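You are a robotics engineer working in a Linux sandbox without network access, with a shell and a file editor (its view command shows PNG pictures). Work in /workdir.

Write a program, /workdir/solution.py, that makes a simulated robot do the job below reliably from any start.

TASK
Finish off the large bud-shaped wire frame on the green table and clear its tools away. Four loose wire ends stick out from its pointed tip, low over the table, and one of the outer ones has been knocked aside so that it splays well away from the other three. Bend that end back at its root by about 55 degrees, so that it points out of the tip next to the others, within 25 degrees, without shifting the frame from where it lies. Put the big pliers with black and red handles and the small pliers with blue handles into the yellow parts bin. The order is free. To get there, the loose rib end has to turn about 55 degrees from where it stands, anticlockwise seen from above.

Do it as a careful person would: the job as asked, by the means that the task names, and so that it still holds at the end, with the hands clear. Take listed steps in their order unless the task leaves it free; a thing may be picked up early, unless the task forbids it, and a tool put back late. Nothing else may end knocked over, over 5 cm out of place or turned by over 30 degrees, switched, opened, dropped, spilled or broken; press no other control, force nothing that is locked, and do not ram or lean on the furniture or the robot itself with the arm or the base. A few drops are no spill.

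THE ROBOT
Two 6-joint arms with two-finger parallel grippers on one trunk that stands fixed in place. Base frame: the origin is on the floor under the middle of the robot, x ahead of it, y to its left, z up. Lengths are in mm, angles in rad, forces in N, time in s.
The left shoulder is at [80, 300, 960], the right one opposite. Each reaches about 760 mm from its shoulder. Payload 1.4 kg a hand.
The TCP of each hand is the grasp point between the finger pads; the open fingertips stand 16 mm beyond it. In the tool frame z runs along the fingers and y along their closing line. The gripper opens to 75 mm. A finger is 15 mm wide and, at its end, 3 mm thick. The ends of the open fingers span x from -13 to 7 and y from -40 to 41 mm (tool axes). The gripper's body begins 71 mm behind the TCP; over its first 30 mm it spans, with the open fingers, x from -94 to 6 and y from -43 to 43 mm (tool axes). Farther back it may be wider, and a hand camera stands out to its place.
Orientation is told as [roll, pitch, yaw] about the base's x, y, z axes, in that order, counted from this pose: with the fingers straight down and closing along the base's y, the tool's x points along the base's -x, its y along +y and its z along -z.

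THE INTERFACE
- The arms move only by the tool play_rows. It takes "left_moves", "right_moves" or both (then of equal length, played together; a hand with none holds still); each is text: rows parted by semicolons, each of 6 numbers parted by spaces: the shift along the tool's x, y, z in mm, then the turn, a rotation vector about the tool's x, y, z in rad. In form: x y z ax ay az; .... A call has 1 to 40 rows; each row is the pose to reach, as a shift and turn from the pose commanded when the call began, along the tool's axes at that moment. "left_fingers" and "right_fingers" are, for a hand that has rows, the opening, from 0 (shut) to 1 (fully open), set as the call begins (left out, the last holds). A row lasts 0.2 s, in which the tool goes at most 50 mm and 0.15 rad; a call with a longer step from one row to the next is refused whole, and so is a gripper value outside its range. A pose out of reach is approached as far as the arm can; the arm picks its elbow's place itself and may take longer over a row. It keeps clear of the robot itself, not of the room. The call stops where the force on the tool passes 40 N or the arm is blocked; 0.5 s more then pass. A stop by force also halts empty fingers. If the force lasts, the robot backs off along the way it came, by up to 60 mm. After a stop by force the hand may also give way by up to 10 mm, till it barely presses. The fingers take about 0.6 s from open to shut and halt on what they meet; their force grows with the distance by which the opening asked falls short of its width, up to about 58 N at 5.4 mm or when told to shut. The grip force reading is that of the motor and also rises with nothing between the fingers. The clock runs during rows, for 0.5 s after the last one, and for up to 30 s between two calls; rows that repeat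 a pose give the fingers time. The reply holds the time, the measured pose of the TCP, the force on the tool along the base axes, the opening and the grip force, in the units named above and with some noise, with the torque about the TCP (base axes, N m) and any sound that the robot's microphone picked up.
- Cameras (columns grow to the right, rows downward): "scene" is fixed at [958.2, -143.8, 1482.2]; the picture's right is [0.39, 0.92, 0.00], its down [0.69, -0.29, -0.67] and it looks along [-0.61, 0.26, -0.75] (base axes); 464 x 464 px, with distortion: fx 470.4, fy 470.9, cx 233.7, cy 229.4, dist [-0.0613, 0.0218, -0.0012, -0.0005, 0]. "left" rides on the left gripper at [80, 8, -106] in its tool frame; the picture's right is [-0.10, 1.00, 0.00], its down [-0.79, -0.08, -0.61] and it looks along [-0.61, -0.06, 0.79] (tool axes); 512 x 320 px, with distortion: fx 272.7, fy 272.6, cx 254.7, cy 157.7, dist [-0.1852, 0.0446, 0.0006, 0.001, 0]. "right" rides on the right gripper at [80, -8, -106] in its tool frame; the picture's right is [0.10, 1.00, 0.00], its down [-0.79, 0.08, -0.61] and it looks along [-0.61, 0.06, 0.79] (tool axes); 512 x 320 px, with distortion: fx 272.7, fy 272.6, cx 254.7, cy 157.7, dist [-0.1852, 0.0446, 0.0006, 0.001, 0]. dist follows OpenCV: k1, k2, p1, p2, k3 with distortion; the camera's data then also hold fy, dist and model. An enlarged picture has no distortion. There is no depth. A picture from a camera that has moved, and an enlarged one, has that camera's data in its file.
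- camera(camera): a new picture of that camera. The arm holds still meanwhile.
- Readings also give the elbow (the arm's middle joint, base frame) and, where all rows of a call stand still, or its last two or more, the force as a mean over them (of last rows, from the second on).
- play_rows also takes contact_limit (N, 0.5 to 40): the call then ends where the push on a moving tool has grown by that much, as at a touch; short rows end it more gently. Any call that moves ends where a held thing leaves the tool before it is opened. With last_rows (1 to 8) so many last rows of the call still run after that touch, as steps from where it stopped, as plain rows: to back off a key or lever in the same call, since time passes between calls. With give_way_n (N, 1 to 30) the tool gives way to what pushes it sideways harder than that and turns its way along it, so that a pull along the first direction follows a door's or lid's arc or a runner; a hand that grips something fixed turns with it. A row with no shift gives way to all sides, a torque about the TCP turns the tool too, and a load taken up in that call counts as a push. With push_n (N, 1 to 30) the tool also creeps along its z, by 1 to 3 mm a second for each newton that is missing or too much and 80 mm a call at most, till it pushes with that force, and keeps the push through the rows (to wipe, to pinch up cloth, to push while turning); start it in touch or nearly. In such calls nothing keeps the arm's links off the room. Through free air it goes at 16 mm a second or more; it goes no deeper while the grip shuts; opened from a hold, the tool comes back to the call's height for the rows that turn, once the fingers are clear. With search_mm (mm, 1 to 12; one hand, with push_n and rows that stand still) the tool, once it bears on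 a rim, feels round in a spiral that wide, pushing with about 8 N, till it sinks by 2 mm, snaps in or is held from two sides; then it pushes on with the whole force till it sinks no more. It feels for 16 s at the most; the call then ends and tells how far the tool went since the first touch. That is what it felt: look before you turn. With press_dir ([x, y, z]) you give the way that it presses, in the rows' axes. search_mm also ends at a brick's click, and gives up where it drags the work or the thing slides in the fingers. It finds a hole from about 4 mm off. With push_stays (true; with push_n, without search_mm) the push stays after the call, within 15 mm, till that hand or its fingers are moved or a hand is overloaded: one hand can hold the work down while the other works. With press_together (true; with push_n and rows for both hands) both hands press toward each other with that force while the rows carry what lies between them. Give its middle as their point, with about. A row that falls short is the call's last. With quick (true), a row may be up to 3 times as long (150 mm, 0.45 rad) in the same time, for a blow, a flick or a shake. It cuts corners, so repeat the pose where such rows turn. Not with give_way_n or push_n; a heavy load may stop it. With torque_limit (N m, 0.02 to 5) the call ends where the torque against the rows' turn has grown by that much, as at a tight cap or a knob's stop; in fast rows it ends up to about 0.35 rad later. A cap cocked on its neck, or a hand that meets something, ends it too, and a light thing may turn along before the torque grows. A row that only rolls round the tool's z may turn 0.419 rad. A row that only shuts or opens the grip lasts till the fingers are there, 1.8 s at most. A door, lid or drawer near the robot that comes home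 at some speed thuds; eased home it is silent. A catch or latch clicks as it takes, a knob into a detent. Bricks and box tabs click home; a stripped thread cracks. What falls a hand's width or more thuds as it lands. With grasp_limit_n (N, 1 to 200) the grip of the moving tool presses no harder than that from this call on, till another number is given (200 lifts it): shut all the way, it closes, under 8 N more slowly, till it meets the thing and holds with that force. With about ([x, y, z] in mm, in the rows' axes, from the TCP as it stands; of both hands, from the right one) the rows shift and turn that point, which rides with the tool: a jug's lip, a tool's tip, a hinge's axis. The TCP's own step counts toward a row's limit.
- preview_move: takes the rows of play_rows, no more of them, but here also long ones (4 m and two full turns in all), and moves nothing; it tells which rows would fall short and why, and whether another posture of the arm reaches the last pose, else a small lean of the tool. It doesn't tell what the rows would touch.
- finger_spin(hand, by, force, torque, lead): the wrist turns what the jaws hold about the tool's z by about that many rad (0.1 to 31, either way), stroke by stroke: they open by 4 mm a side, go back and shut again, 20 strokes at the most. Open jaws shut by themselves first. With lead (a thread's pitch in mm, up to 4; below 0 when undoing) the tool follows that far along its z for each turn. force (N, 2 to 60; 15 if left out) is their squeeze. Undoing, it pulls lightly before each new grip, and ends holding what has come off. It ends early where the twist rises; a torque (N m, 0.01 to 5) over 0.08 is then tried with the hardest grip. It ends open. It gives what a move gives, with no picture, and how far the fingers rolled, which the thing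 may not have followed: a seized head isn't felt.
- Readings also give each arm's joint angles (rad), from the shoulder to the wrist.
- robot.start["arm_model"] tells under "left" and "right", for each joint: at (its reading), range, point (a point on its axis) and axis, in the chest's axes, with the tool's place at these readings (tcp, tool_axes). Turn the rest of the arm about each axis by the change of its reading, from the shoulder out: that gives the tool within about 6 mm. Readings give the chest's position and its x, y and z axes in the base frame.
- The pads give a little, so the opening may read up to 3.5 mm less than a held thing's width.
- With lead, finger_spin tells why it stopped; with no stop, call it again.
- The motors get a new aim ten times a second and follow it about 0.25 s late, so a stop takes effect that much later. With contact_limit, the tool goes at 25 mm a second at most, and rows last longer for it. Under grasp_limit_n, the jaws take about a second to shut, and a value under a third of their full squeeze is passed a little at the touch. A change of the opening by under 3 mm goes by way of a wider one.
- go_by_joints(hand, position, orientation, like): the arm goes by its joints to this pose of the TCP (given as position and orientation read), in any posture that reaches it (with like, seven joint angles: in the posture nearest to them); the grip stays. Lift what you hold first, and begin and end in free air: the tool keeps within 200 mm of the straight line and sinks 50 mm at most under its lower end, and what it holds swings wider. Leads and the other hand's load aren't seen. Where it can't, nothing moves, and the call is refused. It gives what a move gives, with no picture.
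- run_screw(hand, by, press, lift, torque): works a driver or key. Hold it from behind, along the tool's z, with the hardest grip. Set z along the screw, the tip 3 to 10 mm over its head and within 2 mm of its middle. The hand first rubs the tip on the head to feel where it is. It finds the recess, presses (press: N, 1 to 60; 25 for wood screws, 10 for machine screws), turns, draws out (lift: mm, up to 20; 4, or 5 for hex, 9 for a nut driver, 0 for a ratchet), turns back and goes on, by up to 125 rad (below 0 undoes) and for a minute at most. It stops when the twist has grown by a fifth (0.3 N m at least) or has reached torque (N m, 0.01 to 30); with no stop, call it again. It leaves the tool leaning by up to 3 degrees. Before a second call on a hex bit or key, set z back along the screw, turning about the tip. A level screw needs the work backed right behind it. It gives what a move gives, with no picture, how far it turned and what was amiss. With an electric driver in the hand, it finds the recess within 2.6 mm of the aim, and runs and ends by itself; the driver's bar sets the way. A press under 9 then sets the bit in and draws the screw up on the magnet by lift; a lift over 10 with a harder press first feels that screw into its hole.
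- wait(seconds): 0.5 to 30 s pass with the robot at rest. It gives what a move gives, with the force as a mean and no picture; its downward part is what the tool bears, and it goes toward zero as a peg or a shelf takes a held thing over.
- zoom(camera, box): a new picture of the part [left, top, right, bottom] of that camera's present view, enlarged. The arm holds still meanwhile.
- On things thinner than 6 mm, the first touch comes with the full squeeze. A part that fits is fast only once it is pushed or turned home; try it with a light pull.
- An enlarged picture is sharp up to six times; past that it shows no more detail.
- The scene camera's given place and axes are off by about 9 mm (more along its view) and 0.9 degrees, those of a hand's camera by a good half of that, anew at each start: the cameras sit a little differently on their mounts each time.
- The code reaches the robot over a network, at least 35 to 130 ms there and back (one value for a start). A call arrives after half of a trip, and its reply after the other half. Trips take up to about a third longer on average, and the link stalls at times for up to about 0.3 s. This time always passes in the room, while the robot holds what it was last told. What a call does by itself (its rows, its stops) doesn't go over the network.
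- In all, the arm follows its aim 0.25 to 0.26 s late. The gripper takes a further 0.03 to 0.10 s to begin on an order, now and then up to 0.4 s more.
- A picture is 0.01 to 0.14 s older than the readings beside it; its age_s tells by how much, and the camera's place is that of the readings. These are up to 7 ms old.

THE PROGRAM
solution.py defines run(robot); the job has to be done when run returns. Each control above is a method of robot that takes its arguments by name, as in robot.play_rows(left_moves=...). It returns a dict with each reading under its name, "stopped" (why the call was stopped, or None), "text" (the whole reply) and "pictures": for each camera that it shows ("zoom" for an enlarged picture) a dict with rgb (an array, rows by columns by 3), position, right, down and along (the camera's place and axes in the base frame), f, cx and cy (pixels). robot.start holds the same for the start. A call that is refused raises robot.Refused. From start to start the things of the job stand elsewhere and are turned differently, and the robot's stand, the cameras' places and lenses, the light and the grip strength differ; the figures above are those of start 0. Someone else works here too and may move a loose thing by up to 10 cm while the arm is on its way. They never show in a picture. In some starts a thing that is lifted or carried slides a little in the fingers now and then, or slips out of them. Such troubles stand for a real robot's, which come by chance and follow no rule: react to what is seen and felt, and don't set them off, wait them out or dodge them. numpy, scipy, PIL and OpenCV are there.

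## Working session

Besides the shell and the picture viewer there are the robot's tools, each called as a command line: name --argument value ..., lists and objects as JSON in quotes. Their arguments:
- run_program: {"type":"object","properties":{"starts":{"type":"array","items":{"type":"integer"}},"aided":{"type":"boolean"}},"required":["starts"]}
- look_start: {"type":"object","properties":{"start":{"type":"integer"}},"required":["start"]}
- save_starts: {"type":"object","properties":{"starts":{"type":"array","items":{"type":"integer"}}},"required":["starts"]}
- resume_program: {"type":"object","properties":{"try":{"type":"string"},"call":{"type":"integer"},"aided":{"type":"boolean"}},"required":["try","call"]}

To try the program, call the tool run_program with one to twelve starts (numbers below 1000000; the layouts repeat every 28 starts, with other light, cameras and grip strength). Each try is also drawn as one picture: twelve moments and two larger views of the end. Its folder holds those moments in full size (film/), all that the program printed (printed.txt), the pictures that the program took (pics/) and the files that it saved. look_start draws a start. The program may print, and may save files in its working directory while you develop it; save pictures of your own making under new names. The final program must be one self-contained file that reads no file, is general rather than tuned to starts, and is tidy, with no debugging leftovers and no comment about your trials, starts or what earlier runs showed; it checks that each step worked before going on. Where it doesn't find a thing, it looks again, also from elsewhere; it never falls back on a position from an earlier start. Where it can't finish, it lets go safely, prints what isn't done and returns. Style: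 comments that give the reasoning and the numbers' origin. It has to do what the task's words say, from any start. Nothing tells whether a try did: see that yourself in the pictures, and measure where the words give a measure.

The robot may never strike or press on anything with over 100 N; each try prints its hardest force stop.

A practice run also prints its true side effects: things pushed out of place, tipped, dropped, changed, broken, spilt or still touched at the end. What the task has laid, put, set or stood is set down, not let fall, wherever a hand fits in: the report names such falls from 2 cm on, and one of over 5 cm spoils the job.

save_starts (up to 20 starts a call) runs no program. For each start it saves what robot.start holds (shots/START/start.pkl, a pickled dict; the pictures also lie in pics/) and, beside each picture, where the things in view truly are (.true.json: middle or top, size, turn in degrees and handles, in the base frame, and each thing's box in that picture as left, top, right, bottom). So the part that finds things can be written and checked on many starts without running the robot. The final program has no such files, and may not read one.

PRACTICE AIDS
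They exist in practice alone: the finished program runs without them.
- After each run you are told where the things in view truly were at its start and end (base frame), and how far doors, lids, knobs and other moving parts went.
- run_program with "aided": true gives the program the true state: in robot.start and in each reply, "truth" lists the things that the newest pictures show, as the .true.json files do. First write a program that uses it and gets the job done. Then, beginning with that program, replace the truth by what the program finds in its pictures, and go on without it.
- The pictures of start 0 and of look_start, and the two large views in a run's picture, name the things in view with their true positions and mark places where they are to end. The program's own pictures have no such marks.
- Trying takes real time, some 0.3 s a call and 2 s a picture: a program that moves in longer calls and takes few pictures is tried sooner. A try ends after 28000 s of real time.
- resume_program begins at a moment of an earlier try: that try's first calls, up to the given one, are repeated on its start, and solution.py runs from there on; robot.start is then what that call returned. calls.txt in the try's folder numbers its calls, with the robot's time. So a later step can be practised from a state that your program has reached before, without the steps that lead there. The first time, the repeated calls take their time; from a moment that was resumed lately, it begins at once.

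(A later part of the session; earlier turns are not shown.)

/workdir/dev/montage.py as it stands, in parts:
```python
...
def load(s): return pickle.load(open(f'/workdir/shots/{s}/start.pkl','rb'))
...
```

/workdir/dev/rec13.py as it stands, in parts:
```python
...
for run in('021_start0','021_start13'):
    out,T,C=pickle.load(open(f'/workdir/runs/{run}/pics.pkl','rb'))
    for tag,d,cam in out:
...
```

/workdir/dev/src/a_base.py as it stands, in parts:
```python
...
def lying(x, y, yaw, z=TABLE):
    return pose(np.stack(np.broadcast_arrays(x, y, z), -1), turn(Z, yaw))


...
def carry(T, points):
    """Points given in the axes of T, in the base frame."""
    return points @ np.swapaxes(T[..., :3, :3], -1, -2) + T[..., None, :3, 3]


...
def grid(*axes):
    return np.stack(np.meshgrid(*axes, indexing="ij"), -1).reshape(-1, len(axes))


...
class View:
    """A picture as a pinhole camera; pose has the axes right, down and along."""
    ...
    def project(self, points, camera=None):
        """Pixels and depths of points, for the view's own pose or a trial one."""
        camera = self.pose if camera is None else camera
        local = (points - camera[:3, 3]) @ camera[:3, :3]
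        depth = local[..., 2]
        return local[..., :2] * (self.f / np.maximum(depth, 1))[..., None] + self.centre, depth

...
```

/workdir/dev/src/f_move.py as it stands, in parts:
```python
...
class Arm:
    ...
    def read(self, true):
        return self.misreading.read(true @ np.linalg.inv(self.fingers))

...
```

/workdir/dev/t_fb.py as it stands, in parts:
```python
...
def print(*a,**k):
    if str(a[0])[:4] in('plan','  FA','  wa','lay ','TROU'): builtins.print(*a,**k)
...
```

```bash
cd /workdir; cat dev/src/g_see.py dev/src/h_bend.py
```

```text
# ---------------------------------------------------------------- looking

def zoomed(robot, name, camera, points, least):
    """An enlarged view round the points, of at least that share of the picture's width."""
    lens = robot.start["pictures"][name]
    local = inside_of(camera, points)
    flat = local[:, :2] / np.maximum(local[:, 2:], 20)
    squared = np.minimum(dot(flat, flat), 1.5)[:, None]
    k1, k2 = lens["dist"][:2]
    pixels = flat * (1 + k1 * squared + k2 * squared ** 2) * lens["f"] + [lens["cx"], lens["cy"]]
    size = np.array(lens["rgb"].shape[1::-1])
    low, high = np.clip([pixels.min(0), pixels.max(0)], 0, size)
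    half = size * np.clip(((high - low) / size).max(), least, 0.98) / 2
    middle = np.clip((low + high) / 2, half, size - half - 1)
    box = [int(n) for n in np.r_[middle - half, middle + half]]
    return View(robot.zoom(camera=name, box=box)["pictures"]["zoom"])


def frame_wires(frame):
    return carry(frame, WIRE), WIRE_WAY @ frame[:3, :3].T


def find_frame(robot, wide):
    """The frame's pose, and the correction that puts the scene camera right relative to it."""
    view = View(wide)
    wires = Wires(view, 800)
    contrast = wires.contrast(2.5)
    places = grid(np.arange(450, 900, 6), np.arange(-150, 400, 6), [TABLE])
    for yaws in np.radians([0]), np.radians(np.arange(-40, 41, 4)):
        guesses = []
        for yaw in yaws:
            points = WIRE[::6] @ turn(Z, yaw).T
            score = sample(contrast, view.project(places[:, None] + points)[0]).mean(1)
            for _ in range(5):
                best = places[score.argmax()]
                score[np.linalg.norm(places - best, axis=1) < 15] = -1
                frame = lying(*best[:2], yaw)
                guesses.append((*wires.align(*frame_wires(frame), view.pose)[:2], frame))
        for _, camera, frame in sorted(guesses, key=lambda guess: -guess[0])[:2]:
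            close = zoomed(robot, "scene", view.pose, carry(frame, WIRE), 0.3)
            close_wires = Wires(close, 800)
            lens = np.linalg.inv(view.pose) @ close.pose
            share, camera, _ = close_wires.align(*frame_wires(frame), camera @ lens)
            share, camera, _ = close_wires.align(*frame_wires(frame), camera)
            print("scene share", round(share, 2))
            if share > 0.2:
                # The picture fixes the camera relative to the frame. Of the base frame it says
                # nothing, so keep the camera's given place and heading over the table.
                camera = camera @ np.linalg.inv(lens)
                back = pose(0 * Z, turn(Z, twist_between(camera, view.pose)[2]))
                back[:2, 3] = (view.pose - back @ camera)[:2, 3]
                return back @ frame, back @ camera @ np.linalg.inv(view.pose)
    return None


def register(view, frame, doubt):
    """Lay the frame's model on a view whose pose is in doubt by that twist. Returns the seen
    wires, the camera's true pose and the information on it, or None."""
    points, ways = frame_wires(frame)
    pixels, depth = view.project(points)
    half = np.array(view.rgb.shape[1::-1]) / 2
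    near = (depth > 50) & (np.abs(pixels - half) < half + 0.1 * view.f).all(1)
    if near.sum() < 200:
        return None
    points, ways, depth = points[near], ways[near], depth[near]
    distance = np.percentile(depth, 30)
    wires = Wires(view, distance)
    tilt = np.linalg.norm(doubt[:3])
    reach = min(1.5 * tilt + 1.5 * np.linalg.norm(doubt[3:]) / distance, 0.2)
    contrast = wires.contrast(2.5)
    sight = unit(points.mean(0) - view.pose[:3, 3])
    results = [wires.align(points, ways, view.pose)]
    for roll in np.radians([0] if tilt < 0.02 else np.arange(-6, 7, 2)):
        rolled = nudged(view.pose, np.r_[roll * sight, 0, 0, 0])
        for part in points[depth < 1.2 * distance], points[::2]:
            results.append(wires.align(points, ways, wires.slide(part, rolled, reach, contrast)))
    share, camera, information = wires.align(points, ways, max(results, key=lambda r: r[0])[1])
    print("reg %.2f" % share, np.round(twist_between(view.pose, camera) * ([57] * 3 + [1] * 3)).astype(int).tolist(), end=" ")
    return (wires, camera, information) if share > 0.25 else None


def fit_fingers(shots, mount):
    """The shift of the fingers that lays their outline on edges in pictures at several openings,
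    and the share of it that does."""
    # Traced in pictures: the pad's far edge, the tip, and the finger's back.
    outline = along_line([(-20, 0, 3.3), (-6, 0, 16.3), (3.6, 0, 16), (4, 2.5, 16), (2.8, 8, -10),
                          (4.6, 10.5, -19)], 2)
    fingers = []
    for view, opening in shots:
        # The root of the brightness makes an edge in the shade count as much as a lit one.
        slopes = np.gradient(np.sqrt(blur(view.rgb, 1.2) + 5), axis=(1, 0))
        for side in 1, -1:
            points = (outline + Y * opening / 2) * [1, side, 1]
            ways = unit(np.gradient(view.project(points, mount)[0], axis=0))
            fingers.append((view, points, ways, slopes))

    def cost(shifts):
        shares = []
        for view, points, ways, slopes in fingers:
            pixels = view.project(points + shifts[:, None], mount)[0].astype(np.float32)
            du, dv = (cv2.remap(slope, pixels, None, cv2.INTER_LINEAR) for slope in slopes)
            shares.append(np.tanh(np.linalg.norm(du * ways[:, 1:] - dv * ways[:, :1], axis=-1)))
        return -np.mean(shares, (0, 2))
    shift, least = search(cost, [-16] * 3, [16] * 3, 25000, 10)
    return shift, -least


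class Eye:
    """A hand's camera. Each look at the frame also teaches the arm where it truly is."""

    def __init__(self, arm):
        self.arm, self.room = arm, arm.room
        self.mount = np.linalg.inv(arm.read_pose) @ View(arm.robot.start["pictures"][arm.name]).pose

    @property
    def camera(self):
        return self.arm.misreading.true(self.arm.read_pose) @ self.mount

    def look(self):
        """The whole picture, placed where the camera truly is."""
        arm = self.arm
        view = View(arm.robot.camera(camera=arm.name)["pictures"][arm.name])
        view.pose = self.camera
        return view

    def study(self, points, least=0.4, frame_moved=False):
        """The wires round these points, in a view that the frame has placed; None if it doesn't
        show. Only an enlarged picture is sharp enough for that. If the frame may have moved,
        the view tells where to; otherwise it tells where the arm is."""
        arm, frame = self.arm, self.room.frame
        view = zoomed(arm.robot, arm.name, self.camera, points, least)
        mount = np.linalg.inv(arm.read_pose) @ view.pose
        view.pose = arm.misreading.true(arm.read_pose) @ mount
        doubt = arm.misreading.doubt(arm.read_pose) + frame_moved * np.repeat([0.02, 5], 3)
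        found = register(view, frame, doubt)
        if not found:
            return None
        wires, camera, information = found
        if frame_moved:
            moved = view.pose @ np.linalg.inv(camera) @ frame
            self.room.frame = lying(0, 0, heading(moved))
            self.room.frame[:2, 3] = (carry(moved, ROOT) - carry(self.room.frame, ROOT))[0, :2]
        else:
            # The camera's twist, told about the TCP, with 0.1 degrees and 0.5 mm for the model.
            shift = np.eye(6)
            shift[3:, :3] = np.cross(arm.pose[:3, 3] - camera[:3, 3], np.eye(3))
            noise = (shift @ np.linalg.inv(information + 1e-4 * np.eye(6)) @ shift.T
                     + np.diag(np.repeat([0.002, 0.5], 3) ** 2))
            arm.misreading.learn(arm.read_pose, camera @ np.linalg.inv(mount), noise)
        return wires, np.linalg.inv(frame) @ camera

    def find_fingers(self):
        """The camera sits some millimetres off its given place; the fingers show by how much."""
        arm, shots = self.arm, []
        for opening in (OPEN, 20) if arm.opening > 50 else (20, OPEN):
            if opening != arm.opening:
                arm.grip(opening)
            view = zoomed(arm.robot, arm.name, self.mount, grid([-3], [-55, 55], [-10, 35]), 0.3)
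            shots.append((view, arm.reading("grip_width")))
        shift, share = fit_fingers(shots, self.mount)
        print("fingers", shift, round(share, 2))
        if share > 0.45:
            arm.fingers = pose(shift)
        return share > 0.45

    def vantages(self, target, distance, margin, count=3000):
        """Free poses from which the target shows just past the fingertips, the nearest first."""
        arm, dice = self.arm, DICE
        swing = np.arctan2(*(target - arm.base)[1::-1])
        axes = (turn(Z, dice.normal(swing, 0.4, count)) @ turn(Y, np.pi - dice.uniform(-0.2, 1.3, count))
                @ turn(X, dice.normal(0, 0.3, count)) @ turn(Z, dice.uniform(-1.8, 1.8, count)))
        rays = unit(np.c_[dice.uniform(-0.4, 0.4, count), dice.uniform(-0.35, -0.1, count), np.ones(count)])
        seen = carry(self.mount, rays * dice.uniform(*distance, (count, 1)))
        poses = pose(target - dot(axes, seen[:, None]), axes)
        poses = poses[(arm.reach(poses) > 0.1) & (poses[:, 0, 3] > 230)]
        poses = poses[arm.clearance(poses) > margin]
        travel = joints_for(arm.base, poses) - joints_for(arm.base, arm.pose)
        return poses[np.argsort(np.linalg.norm(travel, axis=1))]


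# ---------------------------------------------------------------- bending the wire end

PAD_POINT = np.array([-7.0, 0.0, 0.0])  # 11 mm or more inside every edge of the pad
GOAL_TURN, LAG = np.radians([52, 4])
STROKE_PRICE = 4
SPEED = 4
HOOP, HOOP_WAY = np.array([-206.0, 48.0, 158.0]), unit(np.array([0.05, -0.72, 0.69]))


def pad_axes(shape):
    """Axes of a pad that lies flat against the wire's last link, square to its path: x down the
    hinge, y against the push, z towards the root."""
    corners = end_corners(shape)
    way = unit(corners[3] - corners[2])
    push = unit(np.cross(HINGE, way))
    return np.array([np.cross(push, way), -push, -way]).T


def touch(shape, axes, depth, shut):
    """Lay the +y finger's pad against the wire, its middle that deep along it from the tip. For
    each of the tool's axes: the TCP's place if the fingers were shut, and the gap that the wire
    takes up."""
    corners = end_corners(shape)
    middle = corners[3] + np.outer(depth, pad_axes(shape)[:, 2])
    wire = (along_line(corners[:0:-1], 2) - middle[:, None]) @ axes + PAD_POINT
    x, y, z = np.moveaxis(wire, -1, 0)
    y = y + shut[:, None] * (6 - 0.21 * z)
    y = np.where((x < 6) & (z < 17) & (x > z - 24), y, np.nan)
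    behind = np.nanmax(y, 1) + 1
    return middle - axes @ PAD_POINT + behind[:, None] * axes[:, :, 1], behind - np.nanmin(y, 1) + 1


def stroke_poses(frame, shape, sweep, choices, steps):
    """A choice is the pad's dip towards the table, the fingers' swivel in its plane, the wire's
    slant to it half way, the gap, the depth, and the ways in and out. Gives the poses (one in
    free air at either end), and what speaks against each choice."""
    dip, swivel, slant, gap, depth, *ways = choices.T
    pad = pad_axes(shape + X * sweep / 2) @ turn(Z, dip)
    axes = pad @ turn(X, slant) @ turn(Y, swivel)
    back = axes[:, :, 1]
    places, taken = map(np.array, zip(*(touch(shape + X * share * sweep, axes, depth, gap == 0)
                                        for share in np.linspace(0, 1, steps))))
    places = places - gap[:, None] / 2 * back
    spare = np.where(gap == 0, 20, gap - taken.max(0))
    first, last = places[[0, -1]] + np.clip(spare / 2, 0, 10)[:, None] * back
    way_in, way_out = (-(pad @ turn(Y, -way))[:, :, 0] * 32 for way in ways)
    places = np.array([first + way_in, first, *places[1:], last, last + way_out])
    askew = np.arccos(np.cos(dip) * np.cos(np.abs(slant) + sweep / 2))
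    against = (askew / 0.55) ** 4 + (np.maximum(20 - spare, 0) / 3.5) ** 2 + ((10 - depth) / 5) ** 2
    return frame @ pose(places, axes), against


def plan_stroke(arm, shape, sweep):
    def cost(choices):
        poses, against = stroke_poses(arm.room.frame, shape, sweep, choices, 3)
        able = np.flatnonzero((arm.reach(poses[2]) > 0.04) & (against < 60))
        able = able[arm.reach(poses[:, able]).min(0) > 0.04] if len(able) else able
        room = np.full(len(choices), -99.0)
        if len(able):
            room[able] = arm.roominess(poses[:, able], choices[able, 3]).min(0)
            against[able] += 8 * np.maximum(0.3 - arm.reach(poses[:, able]).min(0), 0)
        return against + (np.maximum(22 - room, 0) / 4) ** 2
    plans = [search(cost, [-0.7, 0, -0.7, least, 0, 0, 0], [0.7, 1.4, 0.7, most, 14, 1.4, 1.4], 3000, 8)
             for least, most in ((0, 0), (14, 50))]
    return min(plans, key=lambda plan: plan[1])


def hoop_grip(frame):
    across = unit(np.cross(HOOP_WAY, X))
    axes = np.array([-HOOP_WAY, np.cross(across, -HOOP_WAY), across]).T
    axes = axes * [1, -1, -1] @ turn(X, -np.radians(HOOP_LEAN))
    return frame @ pose(HOOP - axes @ [-3, 0, 4], axes)


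HOOP_LEAN = 35


def hold_frame(eye):
    arm, room = eye.arm, eye.room
    grip = hoop_grip(room.frame)
    box = grip[:3, 3] + 70 * grid([-1, 1], [-1, 1], [-1, 1])
    arm.go(eye.vantages(grip[:3, 3], (330, 420), 60)[0], 50)
    eye.study(box, 0.6)
    eye.find_fingers()
    arm.grip(26)
    for back in 110, 45:
        arm.go(grip @ pose(-back * Z), 25)
        eye.study(box, 0.6)
    arm.settle(grip @ pose(-30 * Z))
    arm.glide(grip, step=5)
    arm.settle(grip, 1.5)
    eye.look()
    arm.grip(0, grasp_limit_n=15)
    print("held", arm.reading("grip_width"), arm.reading("grasp_force"), twist_between(grip, arm.pose)[3:])
    eye.look()


def fit_shape(sights, usual, low, high):
    """The shape of the splayed end, with a turn between low and high, that best meets the wires
    in these views; and for each view, how much of it shows there (1 at the most). A point counts
    by the length that it shows, and not at all in front of a rib or where the cloth is hidden."""
    ribs = [cKDTree(unit(WIRE - camera[:3, 3])) for _, camera in sights]

    def evidence(shapes):
        corners = end_corners(shapes)
        links = np.diff(corners, axis=1)[:, 1:, None]
        points = (corners[:, 1:3, None] + links * np.linspace(0.08, 0.96, 9)[:, None])
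        ways, points = unit(links + 0 * points).reshape(-1, 3), points.reshape(-1, 3)
        for (wires, camera), known in zip(sights, ribs):
            seen, fit, _, _ = wires.match(points, ways, camera, 1.2)
            rays = unit(points - camera[:3, 3])
            seen &= known.query(rays, distance_upper_bound=0.01)[0] > 0.01
            shown = seen * np.linalg.norm(np.cross(rays, ways), axis=1)
            yield (shown * (fit - 0.25) / 0.75).reshape(len(shapes), -1).mean(1)

    def cost(shapes):
        return 1.2 * np.abs(shapes - usual)[:, 1:].sum(1) - sum(evidence(shapes))
    shape, _ = search(cost, np.r_[low, usual[1:] - 0.3], np.r_[high, usual[1:] + 0.3], 8000)
    return shape, np.ravel(list(evidence(shape[None])))


class Bender:
    """Bends the splayed end back with the right hand."""

    def __init__(self, eye):
        self.eye, self.arm, self.room = eye, eye.arm, eye.room
        self.stands, self.sights = [], []

    def study(self, **options):
        middle = carry(self.room.frame, ROOT + [-25, -25, 15])
        sight = self.eye.study(middle + 55 * grid([-1, 1], [-1, 1], [0]), **options)
        if sight:
            self.sights.append(sight)
        return sight

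    def measure(self, less, more):
        usual = self.room.end
        shape, shares = fit_shape(self.sights, usual, usual[0] - less, usual[0] + more)
        print("shape", np.degrees(shape), shares * 10)
        self.room.end = shape

    def get_ready(self):
        """From afar first, as the hand may be off by some centimetres; then from two stands that
        see the wire from different sides."""
        arm, eye = self.arm, self.eye
        self.room.end = np.zeros(3)
        target = carry(self.room.frame, ROOT + [-25, -25, 15])[0]
        arm.go(eye.vantages(target, (380, 450), 50)[0], 50)
        self.study()
        if not eye.find_fingers():
            raise Trouble("no fingers")
        self.sights = []
        for _ in range(6):
            stands = eye.vantages(target, (240, 320), 35)
            lines = unit(target - (stands @ eye.mount)[:, :3, 3])
            good = lines[:, 2] < -0.55
            for stand in self.stands:
                good &= lines @ unit(target - (stand @ eye.mount)[:3, 3]) < np.cos(0.5)
            if good.any():
                arm.go(stands[good][0], 35)
                if self.study():
                    self.stands.append(stands[good][0])
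            if len(self.stands) == 2:
                break
        self.measure(0.2, 1.2)

    def review(self, sweep):
        """From the same stands again, where the arm's misreading is known."""
        self.sights = []
        for stand in self.stands[::-1]:
            self.arm.go(stand, 30)
            self.study(frame_moved=True)
        self.stands.reverse()
        self.measure(sweep + 0.1, 0.3)

    def stroke(self):
        arm, room = self.arm, self.room
        shape, room.end = room.end, None
        left = GOAL_TURN - shape[0]
        sweeps = [left / k for k in (1, 2, 3) if k == 1 or left / k > np.radians(12)]
        plans = [(*plan_stroke(arm, shape, sweep + LAG), sweep + LAG) for sweep in sweeps]
        choice, price, sweep = min(plans, key=lambda plan: plan[1] + STROKE_PRICE * left / plan[2])
        poses = stroke_poses(room.frame, shape, sweep, choice[None], 3)[0][:, 0]
        print("plan %.0f deg price %.1f room %.0f" % (np.degrees(sweep), price, arm.roominess(poses, choice[3]).min()), np.degrees(choice[:3]).round(), choice[3:])
        room.end = shape
        arm.grip(choice[3])
        backs = nudged(poses[0], np.c_[np.zeros((200, 3)), 45 * unit(DICE.normal(size=(200, 3)))])
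        backs = backs[arm.reach(backs) > 0.03]
        arm.go(backs[arm.roominess(backs).argmax()], 25)
        self.study()
        arm.go(poses[0], 15, step=8)
        self.study()
        self.measure(0.06, 0.06)
        poses = stroke_poses(room.frame, room.end, sweep, choice[None], 2 + int(sweep * 70 / SPEED))[0][:, 0]
        arm.settle(poses[0], 2)
        arm.settle(nudged(poses[0], twist_between(poses[0], poses[1]) / 3), 2)
        arm.glide(poses[1], step=4)
        print(" in", twist_between(poses[1], arm.pose)[3:], state(arm.robot))
        lag = np.zeros(6)
        for rows in np.array_split(poses[2:-2], int(sweep / np.radians(9)) + 1):
            arm.play(arm.read(np.r_[rows, rows[-1:]]))
            lag += twist_between(arm.pose, rows[-1])
            print("   ", twist_between(arm.pose, rows[-1])[3:].round(), state(arm.robot))
        arm.glide(*nudged(poses[-2:], -lag), step=8)
        print("   out", twist_between(arm.pose, poses[-1])[3:])
        room.end = room.end + X * sweep
        return sweep

    def bend(self):
        self.get_ready()
        for _ in range(5):
            if self.room.end[0] > GOAL_TURN - np.radians(12):
                return
            self.review(self.stroke())
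            print("frame", self.room.frame[:2, 3], np.degrees(heading(self.room.frame)).round(1), state(self.arm.robot))
```

```bash
cd /workdir; cat dev/load.py dev/xlib.py dev/x6.py dev/x9.py dev/fake.py dev/t_v.py dev/mont.py dev/t_tab.py; ls runs | tail -30; ls shots/0 shots/0/*
```

```text
import pickle,json,time,sys,glob
exec(''.join(open(f).read() for f in sorted(glob.glob('/workdir/dev/src/*.py'))))
np.set_printoptions(suppress=True,precision=2,linewidth=160)
def rd(r,h): return pose(r[h+'_position'],Rotation.from_euler('xyz',r[h+'_orientation']).as_matrix()@np.diag([-1.,1,-1]))
def truth(s):
    T={}
    for f in('scene','left','right'):
        for t in json.load(open(f'/workdir/shots/{s}/pics/000_{f}.true.json'))['things']: T[t['name']]=t
    return T
_ff=frame_field(); frame_field=lambda:_ff
def layout(s):
    T={}
    for k in(s%28,s%28+28):
        if k<32: T.update(truth(k))
    if 'large wire frame' in T: C=np.array(T['large wire frame']['centre'][:2])
    elif 'thick wooden mandrel' in T: C=np.array(T['thick wooden mandrel']['centre'][:2])-[-196,396]
    else: C=np.array({2:(706,134),7:(732,126),12:(684,84),15:(732,96),22:(648,150),23:(666,144),10:(683,34)}[s%28],float)
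    r=Room(); r.frame=lying(*C,0)
    if 'parts bin' in T: b=T['parts bin']; r.bin=lying(*b['centre'][:2],np.radians(b['yaw']))
    r.posts=[(np.r_[C+[-196,396],780],np.array([20,20,60])),(np.r_[C+[-66,516],805],np.array([87,87,85]))]
    return r,T,C
def pic(run,n):
    f=glob.glob(f'/workdir/runs/{run}/pics/{n:03d}_*.png')[-1]; d=json.load(open(f[:-4]+'.json'))
    d={k:np.array(v) if isinstance(v,list) else v for k,v in d.items()}; d['rgb']=cv2.imread(f)[...,::-1].copy(); return d

import pickle
np.set_printoptions(suppress=True,precision=1,linewidth=160)
def setup(robot):
    room=Room(); L,R=Arm(robot,'left',room),Arm(robot,'right',room)
    T={t['name']:t for t in robot.start['truth']}
    room.frame,fix=find_frame(robot,robot.start['pictures']['scene'])
    if 'large wire frame' in T: C=np.array(T['large wire frame']['centre'][:2])
    elif 'thick wooden mandrel' in T: C=np.array(T['thick wooden mandrel']['centre'][:2])-[-196,396]
    else: C=room.frame[:2,3]
    d=room.frame[:2,3]-C
    print('frame',room.frame[:2,3],'off',d,np.degrees(heading(room.frame)).round(1))
    b=T['parts bin']; room.bin=room.frame@lying(*(b['centre'][:2]-C),np.radians(b['yaw']),0)
    room.posts=[(carry(room.frame,np.array([[-196,396,60.]]))[0],np.array([20,20,60]))]
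    return room,L,R,T,C
def hinges(rep):
    return [(t['name'][10:],t['now']) for t in rep.get('truth',[]) if 'loose' in t['name'] and (abs(t['now'])>1 or t['name']=='loose rib end')]+[(t['centre'],t['yaw']) for t in rep.get('truth',[]) if t['name']=='large wire frame']
def state(robot):
    out={}
    for cam in('right',):
        for t in robot.camera(camera=cam).get('truth',[]):
            if 'loose' in t['name'] and abs(t['now'])>0.7: out[t['name'][14:]]=(round(55-t['now'],1),*map(int,t['pivot'])) if t['name']=='loose rib end' else t['now']
    return out
def prepare(robot):
    room,L,arm,T,C=setup(robot); eye=Eye(arm)
    tip=carry(room.frame,np.array([[-30,-165,55.]]))[0]
    arm.glide(pose([330,-300,960],arm.pose[:3,:3]))
    room.end=np.zeros(3)
    box=tip+60*grid([-1,1],[-1,1],[0])
    for dist,margin,k in(((380,450),50,0),((260,330),40,0)):
        V=eye.vantages(tip,dist,margin)
        arm.go(V[0],margin); eye.study(box,0.4); eye.find_fingers()
    arm.C=tuple(int(c) for c in C); return room,L,arm,eye
LOG={'moves':[],'regs':[]}
_play=Arm.play
def _p(self,read_poses,**o):
    b=self.read_pose; s0=self.lead.copy(); cmd=read_poses[-1]; r=_play(self,read_poses,**o)
    LOG['moves'].append((self.name,b,read_poses[-1],cmd,self.read_pose,len(read_poses),s0,self.lead.copy())); return r
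Arm.play=_p
_reg=register
def register(view,frame,doubt):
    import copy
    LOG['regs'].append((copy.copy(view),frame.copy(),doubt)); return _reg(view,frame,doubt)
def dump():
    def plain(o): return dict(o.__dict__) if isinstance(o,(View,Misreading)) else o
    pickle.dump({k:[tuple(plain(o) for o in e) for e in v] for k,v in LOG.items()},open('log.pkl','wb'))

def run(robot):
    try:
        room,L,arm,T,C=setup(robot); eye=Eye(arm)
        arm.glide(pose([330,-300,960],arm.pose[:3,:3]))
        hold_frame(Eye(L))
        Bender(eye).bend()
        L.grip(26); L.glide(L.pose@pose(-80*Z),step=8); print(state(robot))
    except Trouble as t: print('TROUBLE',t)
    finally: dump()

def run(robot):
    out=[]
    try:
        room,arm,R,T,C=setup(robot); eye=Eye(arm); room.end=np.zeros(3)
        rim=carry(room.frame,np.array([[-180,110,110.]]))[0]; box=rim+70*grid([-1,1],[-1,1],[-1,1])
        def shot(tag,pts,least):
            v=zoomed(robot,'left',eye.camera,pts,least); m=np.linalg.inv(arm.read_pose)@v.pose
            out.append((tag,dict(v.__dict__),m,arm.read_pose))
        arm.go(eye.vantages(rim,(330,420),60)[0],50); eye.study(box,0.6); eye.find_fingers(); arm.grip(75)
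        seen=[]
        for k in range(5):
            st=eye.vantages(rim,(220,300),40,6000); L=unit(rim-(st@eye.mount)[:,:3,3])
            good=L[:,2]<-0.45
            for l in seen: good&=L@l<np.cos(0.45)
            if not good.any(): break
            seen.append(L[good][0]); arm.go(st[good][0],35); s=eye.study(box,0.4)
            if s: out.append(('rim',dict(s[0].view.__dict__),s[1],None))
        for name,n in(('combination pliers',2),('small blue pliers',2),('parts bin',3)):
            if name not in T: continue
            t=carry(room.frame,np.array([T[name]['centre']])-[*C,720])[0]; seen=[]
            for k in range(n):
                st=eye.vantages(t,(250,330),45,6000); L=unit(t-(st@eye.mount)[:,:3,3]); good=L[:,2]<-0.7
                for l in seen: good&=L@l<np.cos(0.4)
                if not good.any(): break
                seen.append(L[good][0]); arm.go(st[good][0],35)
                eye.study(carry(room.frame,WIRE),0.9)
                shot(name,t+120*grid([-1,1],[-1,1],[0]),0.4)
        out=[(tag,v,np.linalg.inv(room.frame)@arm.misreading.true(r)@m if r is not None else m) for tag,v,m,r in out]
    except Trouble as t: print('TROUBLE',t)
    finally: pickle.dump((out,T,C),open('pics.pkl','wb'))
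exec(open('/workdir/dev/load.py').read())
class Fake:
    def __init__(s,start):
        s.start=pickle.load(open(f'/workdir/shots/{start}/start.pkl','rb')); s.cmd={h:rd(s.start,h) for h in('left','right')}; s.w={'left':75,'right':75}; s.rows=0; s.calls=0
    def play_rows(s,**kw):
        s.calls+=1
        for h in s.cmd:
            if h+'_moves' in kw:
                R=np.array([r.split() for r in kw[h+'_moves'].split(';')],float); s.rows+=len(R)
                d=np.diff(np.vstack([0*R[:1],R]),axis=0); assert np.linalg.norm(d[:,:3],axis=1).max()<50 and np.linalg.norm(d[:,3:],axis=1).max()<0.15,(d.round(2))
                s.cmd[h]=s.cmd[h]@pose(R[-1,:3],rot(R[-1,3:]))
            if h+'_fingers' in kw: s.w[h]=75*kw[h+'_fingers']
        r={'stopped':None}
        for h in s.cmd:
            r[h+'_position']=s.cmd[h][:3,3]; r[h+'_orientation']=Rotation.from_matrix(s.cmd[h][:3,:3]*[-1,1,-1]).as_euler('xyz'); r[h+'_grip_width']=s.w[h]; r[h+'_grasp_force']=0
        return r
def state(r): return ''
def world(s):
    room,T,C=layout(s); rb=Fake(s); return room,rb,Arm(rb,'left',room),Arm(rb,'right',room),T,C
exec(open('/workdir/dev/load.py').read())
def V(d):
    v=View.__new__(View); v.__dict__.update(d); return v
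out,T,C=pickle.load(open(f'/workdir/runs/{sys.argv[1]}/pics.pkl','rb')); ims=[]; K=float(sys.argv[3])
for tag,d,cam in out:
    if (tag=='rim')!=(sys.argv[2]=='rim'): continue
    v=V(d); im=cv2.resize(v.rgb[...,::-1],None,fx=K,fy=K,interpolation=cv2.INTER_CUBIC)
    if tag=='rim' and len(sys.argv)>4:
        p,dep=v.project(WIRE[::2],cam)
        for q,w in zip((p+.5)*K,WIRE[::2]):
            if w[0]<-100: cv2.circle(im,tuple(q.astype(int)),1,(0,0,255),-1)
    cv2.putText(im,str(cam[:3,3].round()),(3,14),0,.5,(255,255,0)); ims.append(im)
while len(ims)%2: ims.append(ims[0]*0)
cv2.imwrite('/workdir/viz/a.png',np.vstack([np.hstack(ims[i:i+2]) for i in range(0,len(ims),2)]))
import sys,cv2,numpy as np,glob
d=sys.argv[1]; cols=int(sys.argv[2]); k=float(sys.argv[3]); ims=[]
for n in sys.argv[4:]:
    f=glob.glob(f'{d}/{n}*')[0] if n.endswith('g') else glob.glob(f'{d}/pics/{int(n):03d}_*.png')[0]
    im=cv2.imread(f); im=cv2.resize(im,(int(512*k),int(320*k))) if im.shape[1]>im.shape[0] else cv2.copyMakeBorder(cv2.resize(im,(int(320*k),)*2),0,0,0,int(512*k)-int(320*k),0)
    cv2.putText(im,n,(3,14),0,.5,(255,255,0)); ims.append(im)
while len(ims)%cols: ims.append(ims[0]*0)
cv2.imwrite('/workdir/viz/a.png',np.vstack([np.hstack(ims[i:i+cols]) for i in range(0,len(ims),cols)]))
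exec(open('/workdir/dev/load.py').read())
for s in range(28):
    r,T,C=layout(s); o='%2d C%s '%(s,C.astype(int).tolist())
    for n in('parts bin','combination pliers','small blue pliers'):
        o+=' | '+(str([int(x) for x in T[n]['centre'][:2]]+[int(T[n]['yaw'])]) if n in T else '?')
    print(o)
010_start13
011_start13
012_start13
012_start4
013_start13
013_start4
013_start6
014_start13
014_start4
014_start6
015_start13
015_start19
015_start4
015_start8
016_start4
016_start6
017_start4
017_start6
018_start4
018_start6
018_start9
019_start4
019_start6
020_start13
020_start4
020_start6
021_start0
021_start13
022_start4
022_start6
shots/0/start.pkl

shots/0:
pics
start.pkl

shots/0/pics:
000_left.json
000_left.png
000_left.true.json
000_right.json
000_right.png
000_right.true.json
000_scene.json
000_scene.png
000_scene.true.json
```

```bash
cd /workdir; python3 dev/t_tab.py; cat shots/0/pics/*scene*.true.json | head -c 5000
```

```text
 0 C[681, 84]  | [395, -140, -180] | [385, 214, -71] | [426, 388, -159]
 1 C[736, 84]  | [418, -160, 1] | [411, 172, -104] | [505, 388, -165]
 2 C[706, 134]  | [399, -89, 0] | [413, 221, -84] | [472, 410, 142]
 3 C[688, 34]  | [402, -190, -180] | [364, 62, 47] | [425, 388, -89]
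 4 C[656, 136]  | [370, -88, -180] | [318, 185, -86] | [319, 415, 83]
 5 C[680, 34]  | [394, -190, -180] | [410, 141, -94] | [403, 369, -98]
 6 C[744, 84]  | [458, -140, -180] | [385, 107, -99] | [389, 392, 52]
 7 C[732, 126]  | [420, -114, -180] | [426, 145, -97] | [385, 395, 88]
 8 C[606, 111]  | [320, -113, -180] | [299, 142, -90] | [322, 445, -106]
 9 C[656, 246]  | [415, -88, 119] | [369, 302, -83] | [481, 553, -24]
10 C[683, 34]  | [397, -190, -180] | [400, 96, -112] | [479, 296, 170]
11 C[706, 184]  | [420, -39, -180] | [428, 262, -102] | [404, 520, 120]
12 C[684, 84]  | [364, -142, -3] | [353, 158, -78] | [480, 360, -155]
13 C[578, 84]  | [292, -140, -180] | [277, 156, -100] | [329, 348, -150]
14 C[687, 84]  | [401, -140, -180] | [335, 115, 89] | [383, 382, -157]
15 C[732, 96]  | [447, -140, -180] | [375, 140, -80] | [408, 408, -137]
16 C[606, 49]  | [320, -174, 180] | [319, 85, 94] | [315, 364, 100]
17 C[706, 60]  | [420, -163, -180] | [405, 148, -81] | [370, 375, 93]
18 C[685, 34]  | [399, -190, -180] | [344, 138, -100] | [374, 347, 161]
19 C[656, 110]  | [370, -114, -180] | [321, 156, 79] | [349, 410, 23]
20 C[656, 64]  | [408, -221, -89] | [311, 52, 94] | [369, 375, 12]
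21 C[606, 131]  | [320, -93, -180] | [291, 208, -106] | [476, 375, 178]
22 C[648, 150]  | [370, -80, -180] | [381, 218, -92] | [464, 425, -142]
23 C[666, 144]  | [370, -87, -180] | [332, 183, -102] | [378, 396, -1]
24 C[742, 34]  | [456, -190, -180] | [459, 153, -106] | [400, 420, -151]
25 C[606, 60]  | [320, -164, -180] | [280, 185, -94] | [412, 323, 163]
26 C[724, 84]  | [438, -140, -180] | [425, 113, -91] | [422, 469, -126]
27 C[638, 134]  | [352, -90, -180] | [355, 196, -112] | [373, 463, -3]
{"time_s": 0.0, "things": [{"name": "combination pliers", "centre": [385.0, 214.0, 728.0], "size": [210.0, 48.0, 19.0], "yaw": -71.0, "tilt": 0, "foot_top_z": [719.0, 738.0], "box": [256, 206, 318, 263]}, {"name": "scrap tray", "top": [395.0, -140.0, 724.0], "size": [136.0, 221.0], "yaw": -180.0}, {"name": "small blue pliers", "centre": [426.0, 388.0, 727.0], "size": [168.0, 39.0, 15.0], "yaw": -159.0, "tilt": 0, "foot_top_z": [719.0, 734.0], "box": [334, 205, 403, 244]}, {"name": "pliers handle", "centre": [404.0, 236.0, 728.0], "moves": "turns", "axis": [0.0, 0.0, -1.0], "pivot": [410.0, 169.0, 728.0], "now": 1.0, "shut_open": [0.0, 32.0], "box": [254, 215, 332, 262]}, {"name": "pliers handle", "centre": [444.0, 368.0, 726.0], "moves": "turns", "axis": [0.0, 0.0, -1.0], "pivot": [391.0, 366.0, 727.0], "now": 6.0, "shut_open": [0.0, 32.0], "box": [337, 203, 390, 254]}, {"name": "parts bin", "centre": [395.0, -140.0, 782.0], "size": [150.0, 235.0, 125.0], "yaw": -180.0, "tilt": 0, "foot_top_z": [720.0, 845.0], "handles": [[395.0, -26.0, 785.0]], "box": [44, 205, 195, 340]}, {"name": "thick wooden mandrel", "centre": [485.0, 480.0, 780.0], "size": [40.0, 40.0, 120.0], "yaw": -180.0, "tilt": 0, "foot_top_z": [720.0, 840.0], "box": [408, 186, 444, 238]}, {"name": "upright wire end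 tip", "centre": [636.0, 513.0, 879.0], "moves": "turns", "axis": [-0.97, -0.23, 0.0], "pivot": [636.0, 514.0, 865.0], "now": -0.0, "shut_open": [0.0, 178.0]}, {"name": "loose rib end tip", "centre": [682.0, -160.0, 752.0], "moves": "turns", "axis": [-0.85, 0.09, -0.52], "pivot": [682.0, -141.0, 754.0], "now": -0.0, "shut_open": [0.0, 178.0], "box": [146, 420, 169, 432]}, {"name": "large wire frame", "centre": [681.0, 84.0, 870.0], "size": [439.0, 385.0, 301.0], "yaw": -180.0, "tilt": 0, "foot_top_z": [719.0, 1020.0], "box": [175, 203, 458, 470]}, {"name": "loose rib end middle", "centre": [684.0, -123.0, 756.0], "moves": "turns", "axis": [-0.52, -0.03, 0.85], "pivot": [687.0, -104.0, 758.0], "now": -0.0, "shut_open": [0.0, 178.0], "box": [169, 413, 193, 422]}, {"name": "loose rib end tip", "centre": [717.0, -167.0, 777.0], "moves": "turns", "axis": [-0.98, -0.19, -0.07], "pivot": [714.0, -146.0, 774.0], "now": -0.0, "shut_open": [0.0, 178.0], "box": [143, 437, 172, 452]}, {"name": "loose rib end middle", "centre": [709.0, -125.0, 771.0], "moves": "turns", "axis": [-0.09, 0.11, 0.99], "pivot": [703.0, -103.0, 768.0], "now": -0.0, "shut_open": [0.0, 178.0], "box": [172, 421, 197, 438]}, {"name": "small started wire frame", "centre": [615.0, 600.0, 770.0], "size": [174.0, 173.0, 102.0], "yaw": 180.0, "tilt": 0, "foot_top_z": [720.0, 821.0], "box": [468, 223, 474, 262]}, {"name": "loose rib end tip", "centre": [742.0, -142.0, 760.0], "moves": "turns", "axis": [-0.78, -0.37, 0.51], "pivot": [735.0, -127.0, 761.0], "now": -0.0, "shut_open": [0.0, 178.0], "box": [173, 448, 189, 468]}, {"name": "loose rib end middle", "centre": [729.0, -110.0, 761.0], "moves": "turns", "axis": [0.49, 0.14, 0.86], "pivot": [723.0, -94.0, 762.0], "now": 0.0, "shut_open": [0.0, 178.0], "box": [189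, 433, 208, 449]}]}
```

```bash
cd /workdir; rm -f viz/a.png; python3 dev/t_v.py 021_start0 other 1.4; python3 - <<'E'
import cv2,numpy as np
ims=[cv2.imread(f'/workdir/shots/{s}/pics/000_scene.png') for s in (0,1,3,9,14,20,24,25,16)]
cv2.imwrite('/workdir/viz/b.png',np.vstack([np.hstack(ims[i:i+3]) for i in (0,3,6)]))
E
```

```text
(no output)
```

View /workdir/viz/a.png

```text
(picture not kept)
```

View /workdir/viz/b.png

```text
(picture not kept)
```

```bash
cd /workdir; cat > dev/t_pl.py <<'E'
exec(open('/workdir/dev/load.py').read())
def V(d):
    v=View.__new__(View); v.__dict__.update(d); return v
ims=[]
for run in('021_start0','021_start13'):
    out,T,C=pickle.load(open(f'/workdir/runs/{run}/pics.pkl','rb'))
    for tag,d,cam in out:
        if 'pliers' not in tag: continue
        v=V(d); t=T[tag]; P=lying(*(np.array(t['centre'][:2])-C),np.radians(t['yaw']),t['centre'][2]-720+2)
        K=3; g=grid(np.arange(70,-70,-1/K),np.arange(-125,125,1/K),[0])[:,[1,0,2]]
        px=v.project(carry(P,g),cam)[0].reshape(140*K,250*K,2).astype(np.float32)
        im=cv2.remap(v.rgb[...,::-1].copy(),px,None,cv2.INTER_CUBIC)
        for x in range(-120,121,20): cv2.line(im,((x+125)*K,0),((x+125)*K,999),(255,255,255) if x==0 else (200,200,0),1); cv2.putText(im,str(x),((x+125)*K+2,12),0,.4,(255,255,255))
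        for y in range(-60,61,20): cv2.line(im,(0,(70-y)*K),(999,(70-y)*K),(255,255,255) if y==0 else (200,200,0),1); cv2.putText(im,str(y),(2,(70-y)*K-2),0,.4,(255,255,255))
        ims.append(im); print(run,tag,cam[:3,3].round(),t)
while len(ims)%2: ims.append(ims[0]*0)
cv2.imwrite('/workdir/viz/a.png',np.vstack([np.hstack(ims[i:i+2]) for i in range(0,len(ims),2)]))
E
rm -f viz/a.png; python3 dev/t_pl.py
```

```text
021_start0 combination pliers [-307.  274.  243.] {'name': 'combination pliers', 'centre': [385.0, 214.0, 728.0], 'size': [210.0, 48.0, 19.0], 'yaw': -71.0, 'tilt': 0, 'foot_top_z': [719.0, 738.0]}
021_start0 combination pliers [-361.  178.  260.] {'name': 'combination pliers', 'centre': [385.0, 214.0, 728.0], 'size': [210.0, 48.0, 19.0], 'yaw': -71.0, 'tilt': 0, 'foot_top_z': [719.0, 738.0]}
021_start0 small blue pliers [-367.  250.  303.] {'name': 'small blue pliers', 'centre': [426.0, 388.0, 727.0], 'size': [168.0, 39.0, 15.0], 'yaw': -159.0, 'tilt': 0, 'foot_top_z': [719.0, 734.0]}
021_start0 small blue pliers [-394.  384.  288.] {'name': 'small blue pliers', 'centre': [426.0, 388.0, 727.0], 'size': [168.0, 39.0, 15.0], 'yaw': -159.0, 'tilt': 0, 'foot_top_z': [719.0, 734.0]}
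021_start13 combination pliers [-231.  155.  310.] {'name': 'combination pliers', 'centre': [277.0, 156.0, 728.0], 'size': [210.0, 48.0, 19.0], 'yaw': -100.0, 'tilt': 0, 'foot_top_z': [719.0, 738.0]}
021_start13 combination pliers [-290.  245.  251.] {'name': 'combination pliers', 'centre': [277.0, 156.0, 728.0], 'size': [210.0, 48.0, 19.0], 'yaw': -100.0, 'tilt': 0, 'foot_top_z': [719.0, 738.0]}
021_start13 small blue pliers [-242.  306.  305.] {'name': 'small blue pliers', 'centre': [329.0, 348.0, 727.0], 'size': [168.0, 39.0, 15.0], 'yaw': -150.0, 'tilt': 0, 'foot_top_z': [719.0, 734.0]}
021_start13 small blue pliers [-353.  363.  219.] {'name': 'small blue pliers', 'centre': [329.0, 348.0, 727.0], 'size': [168.0, 39.0, 15.0], 'yaw': -150.0, 'tilt': 0, 'foot_top_z': [719.0, 734.0]}
```

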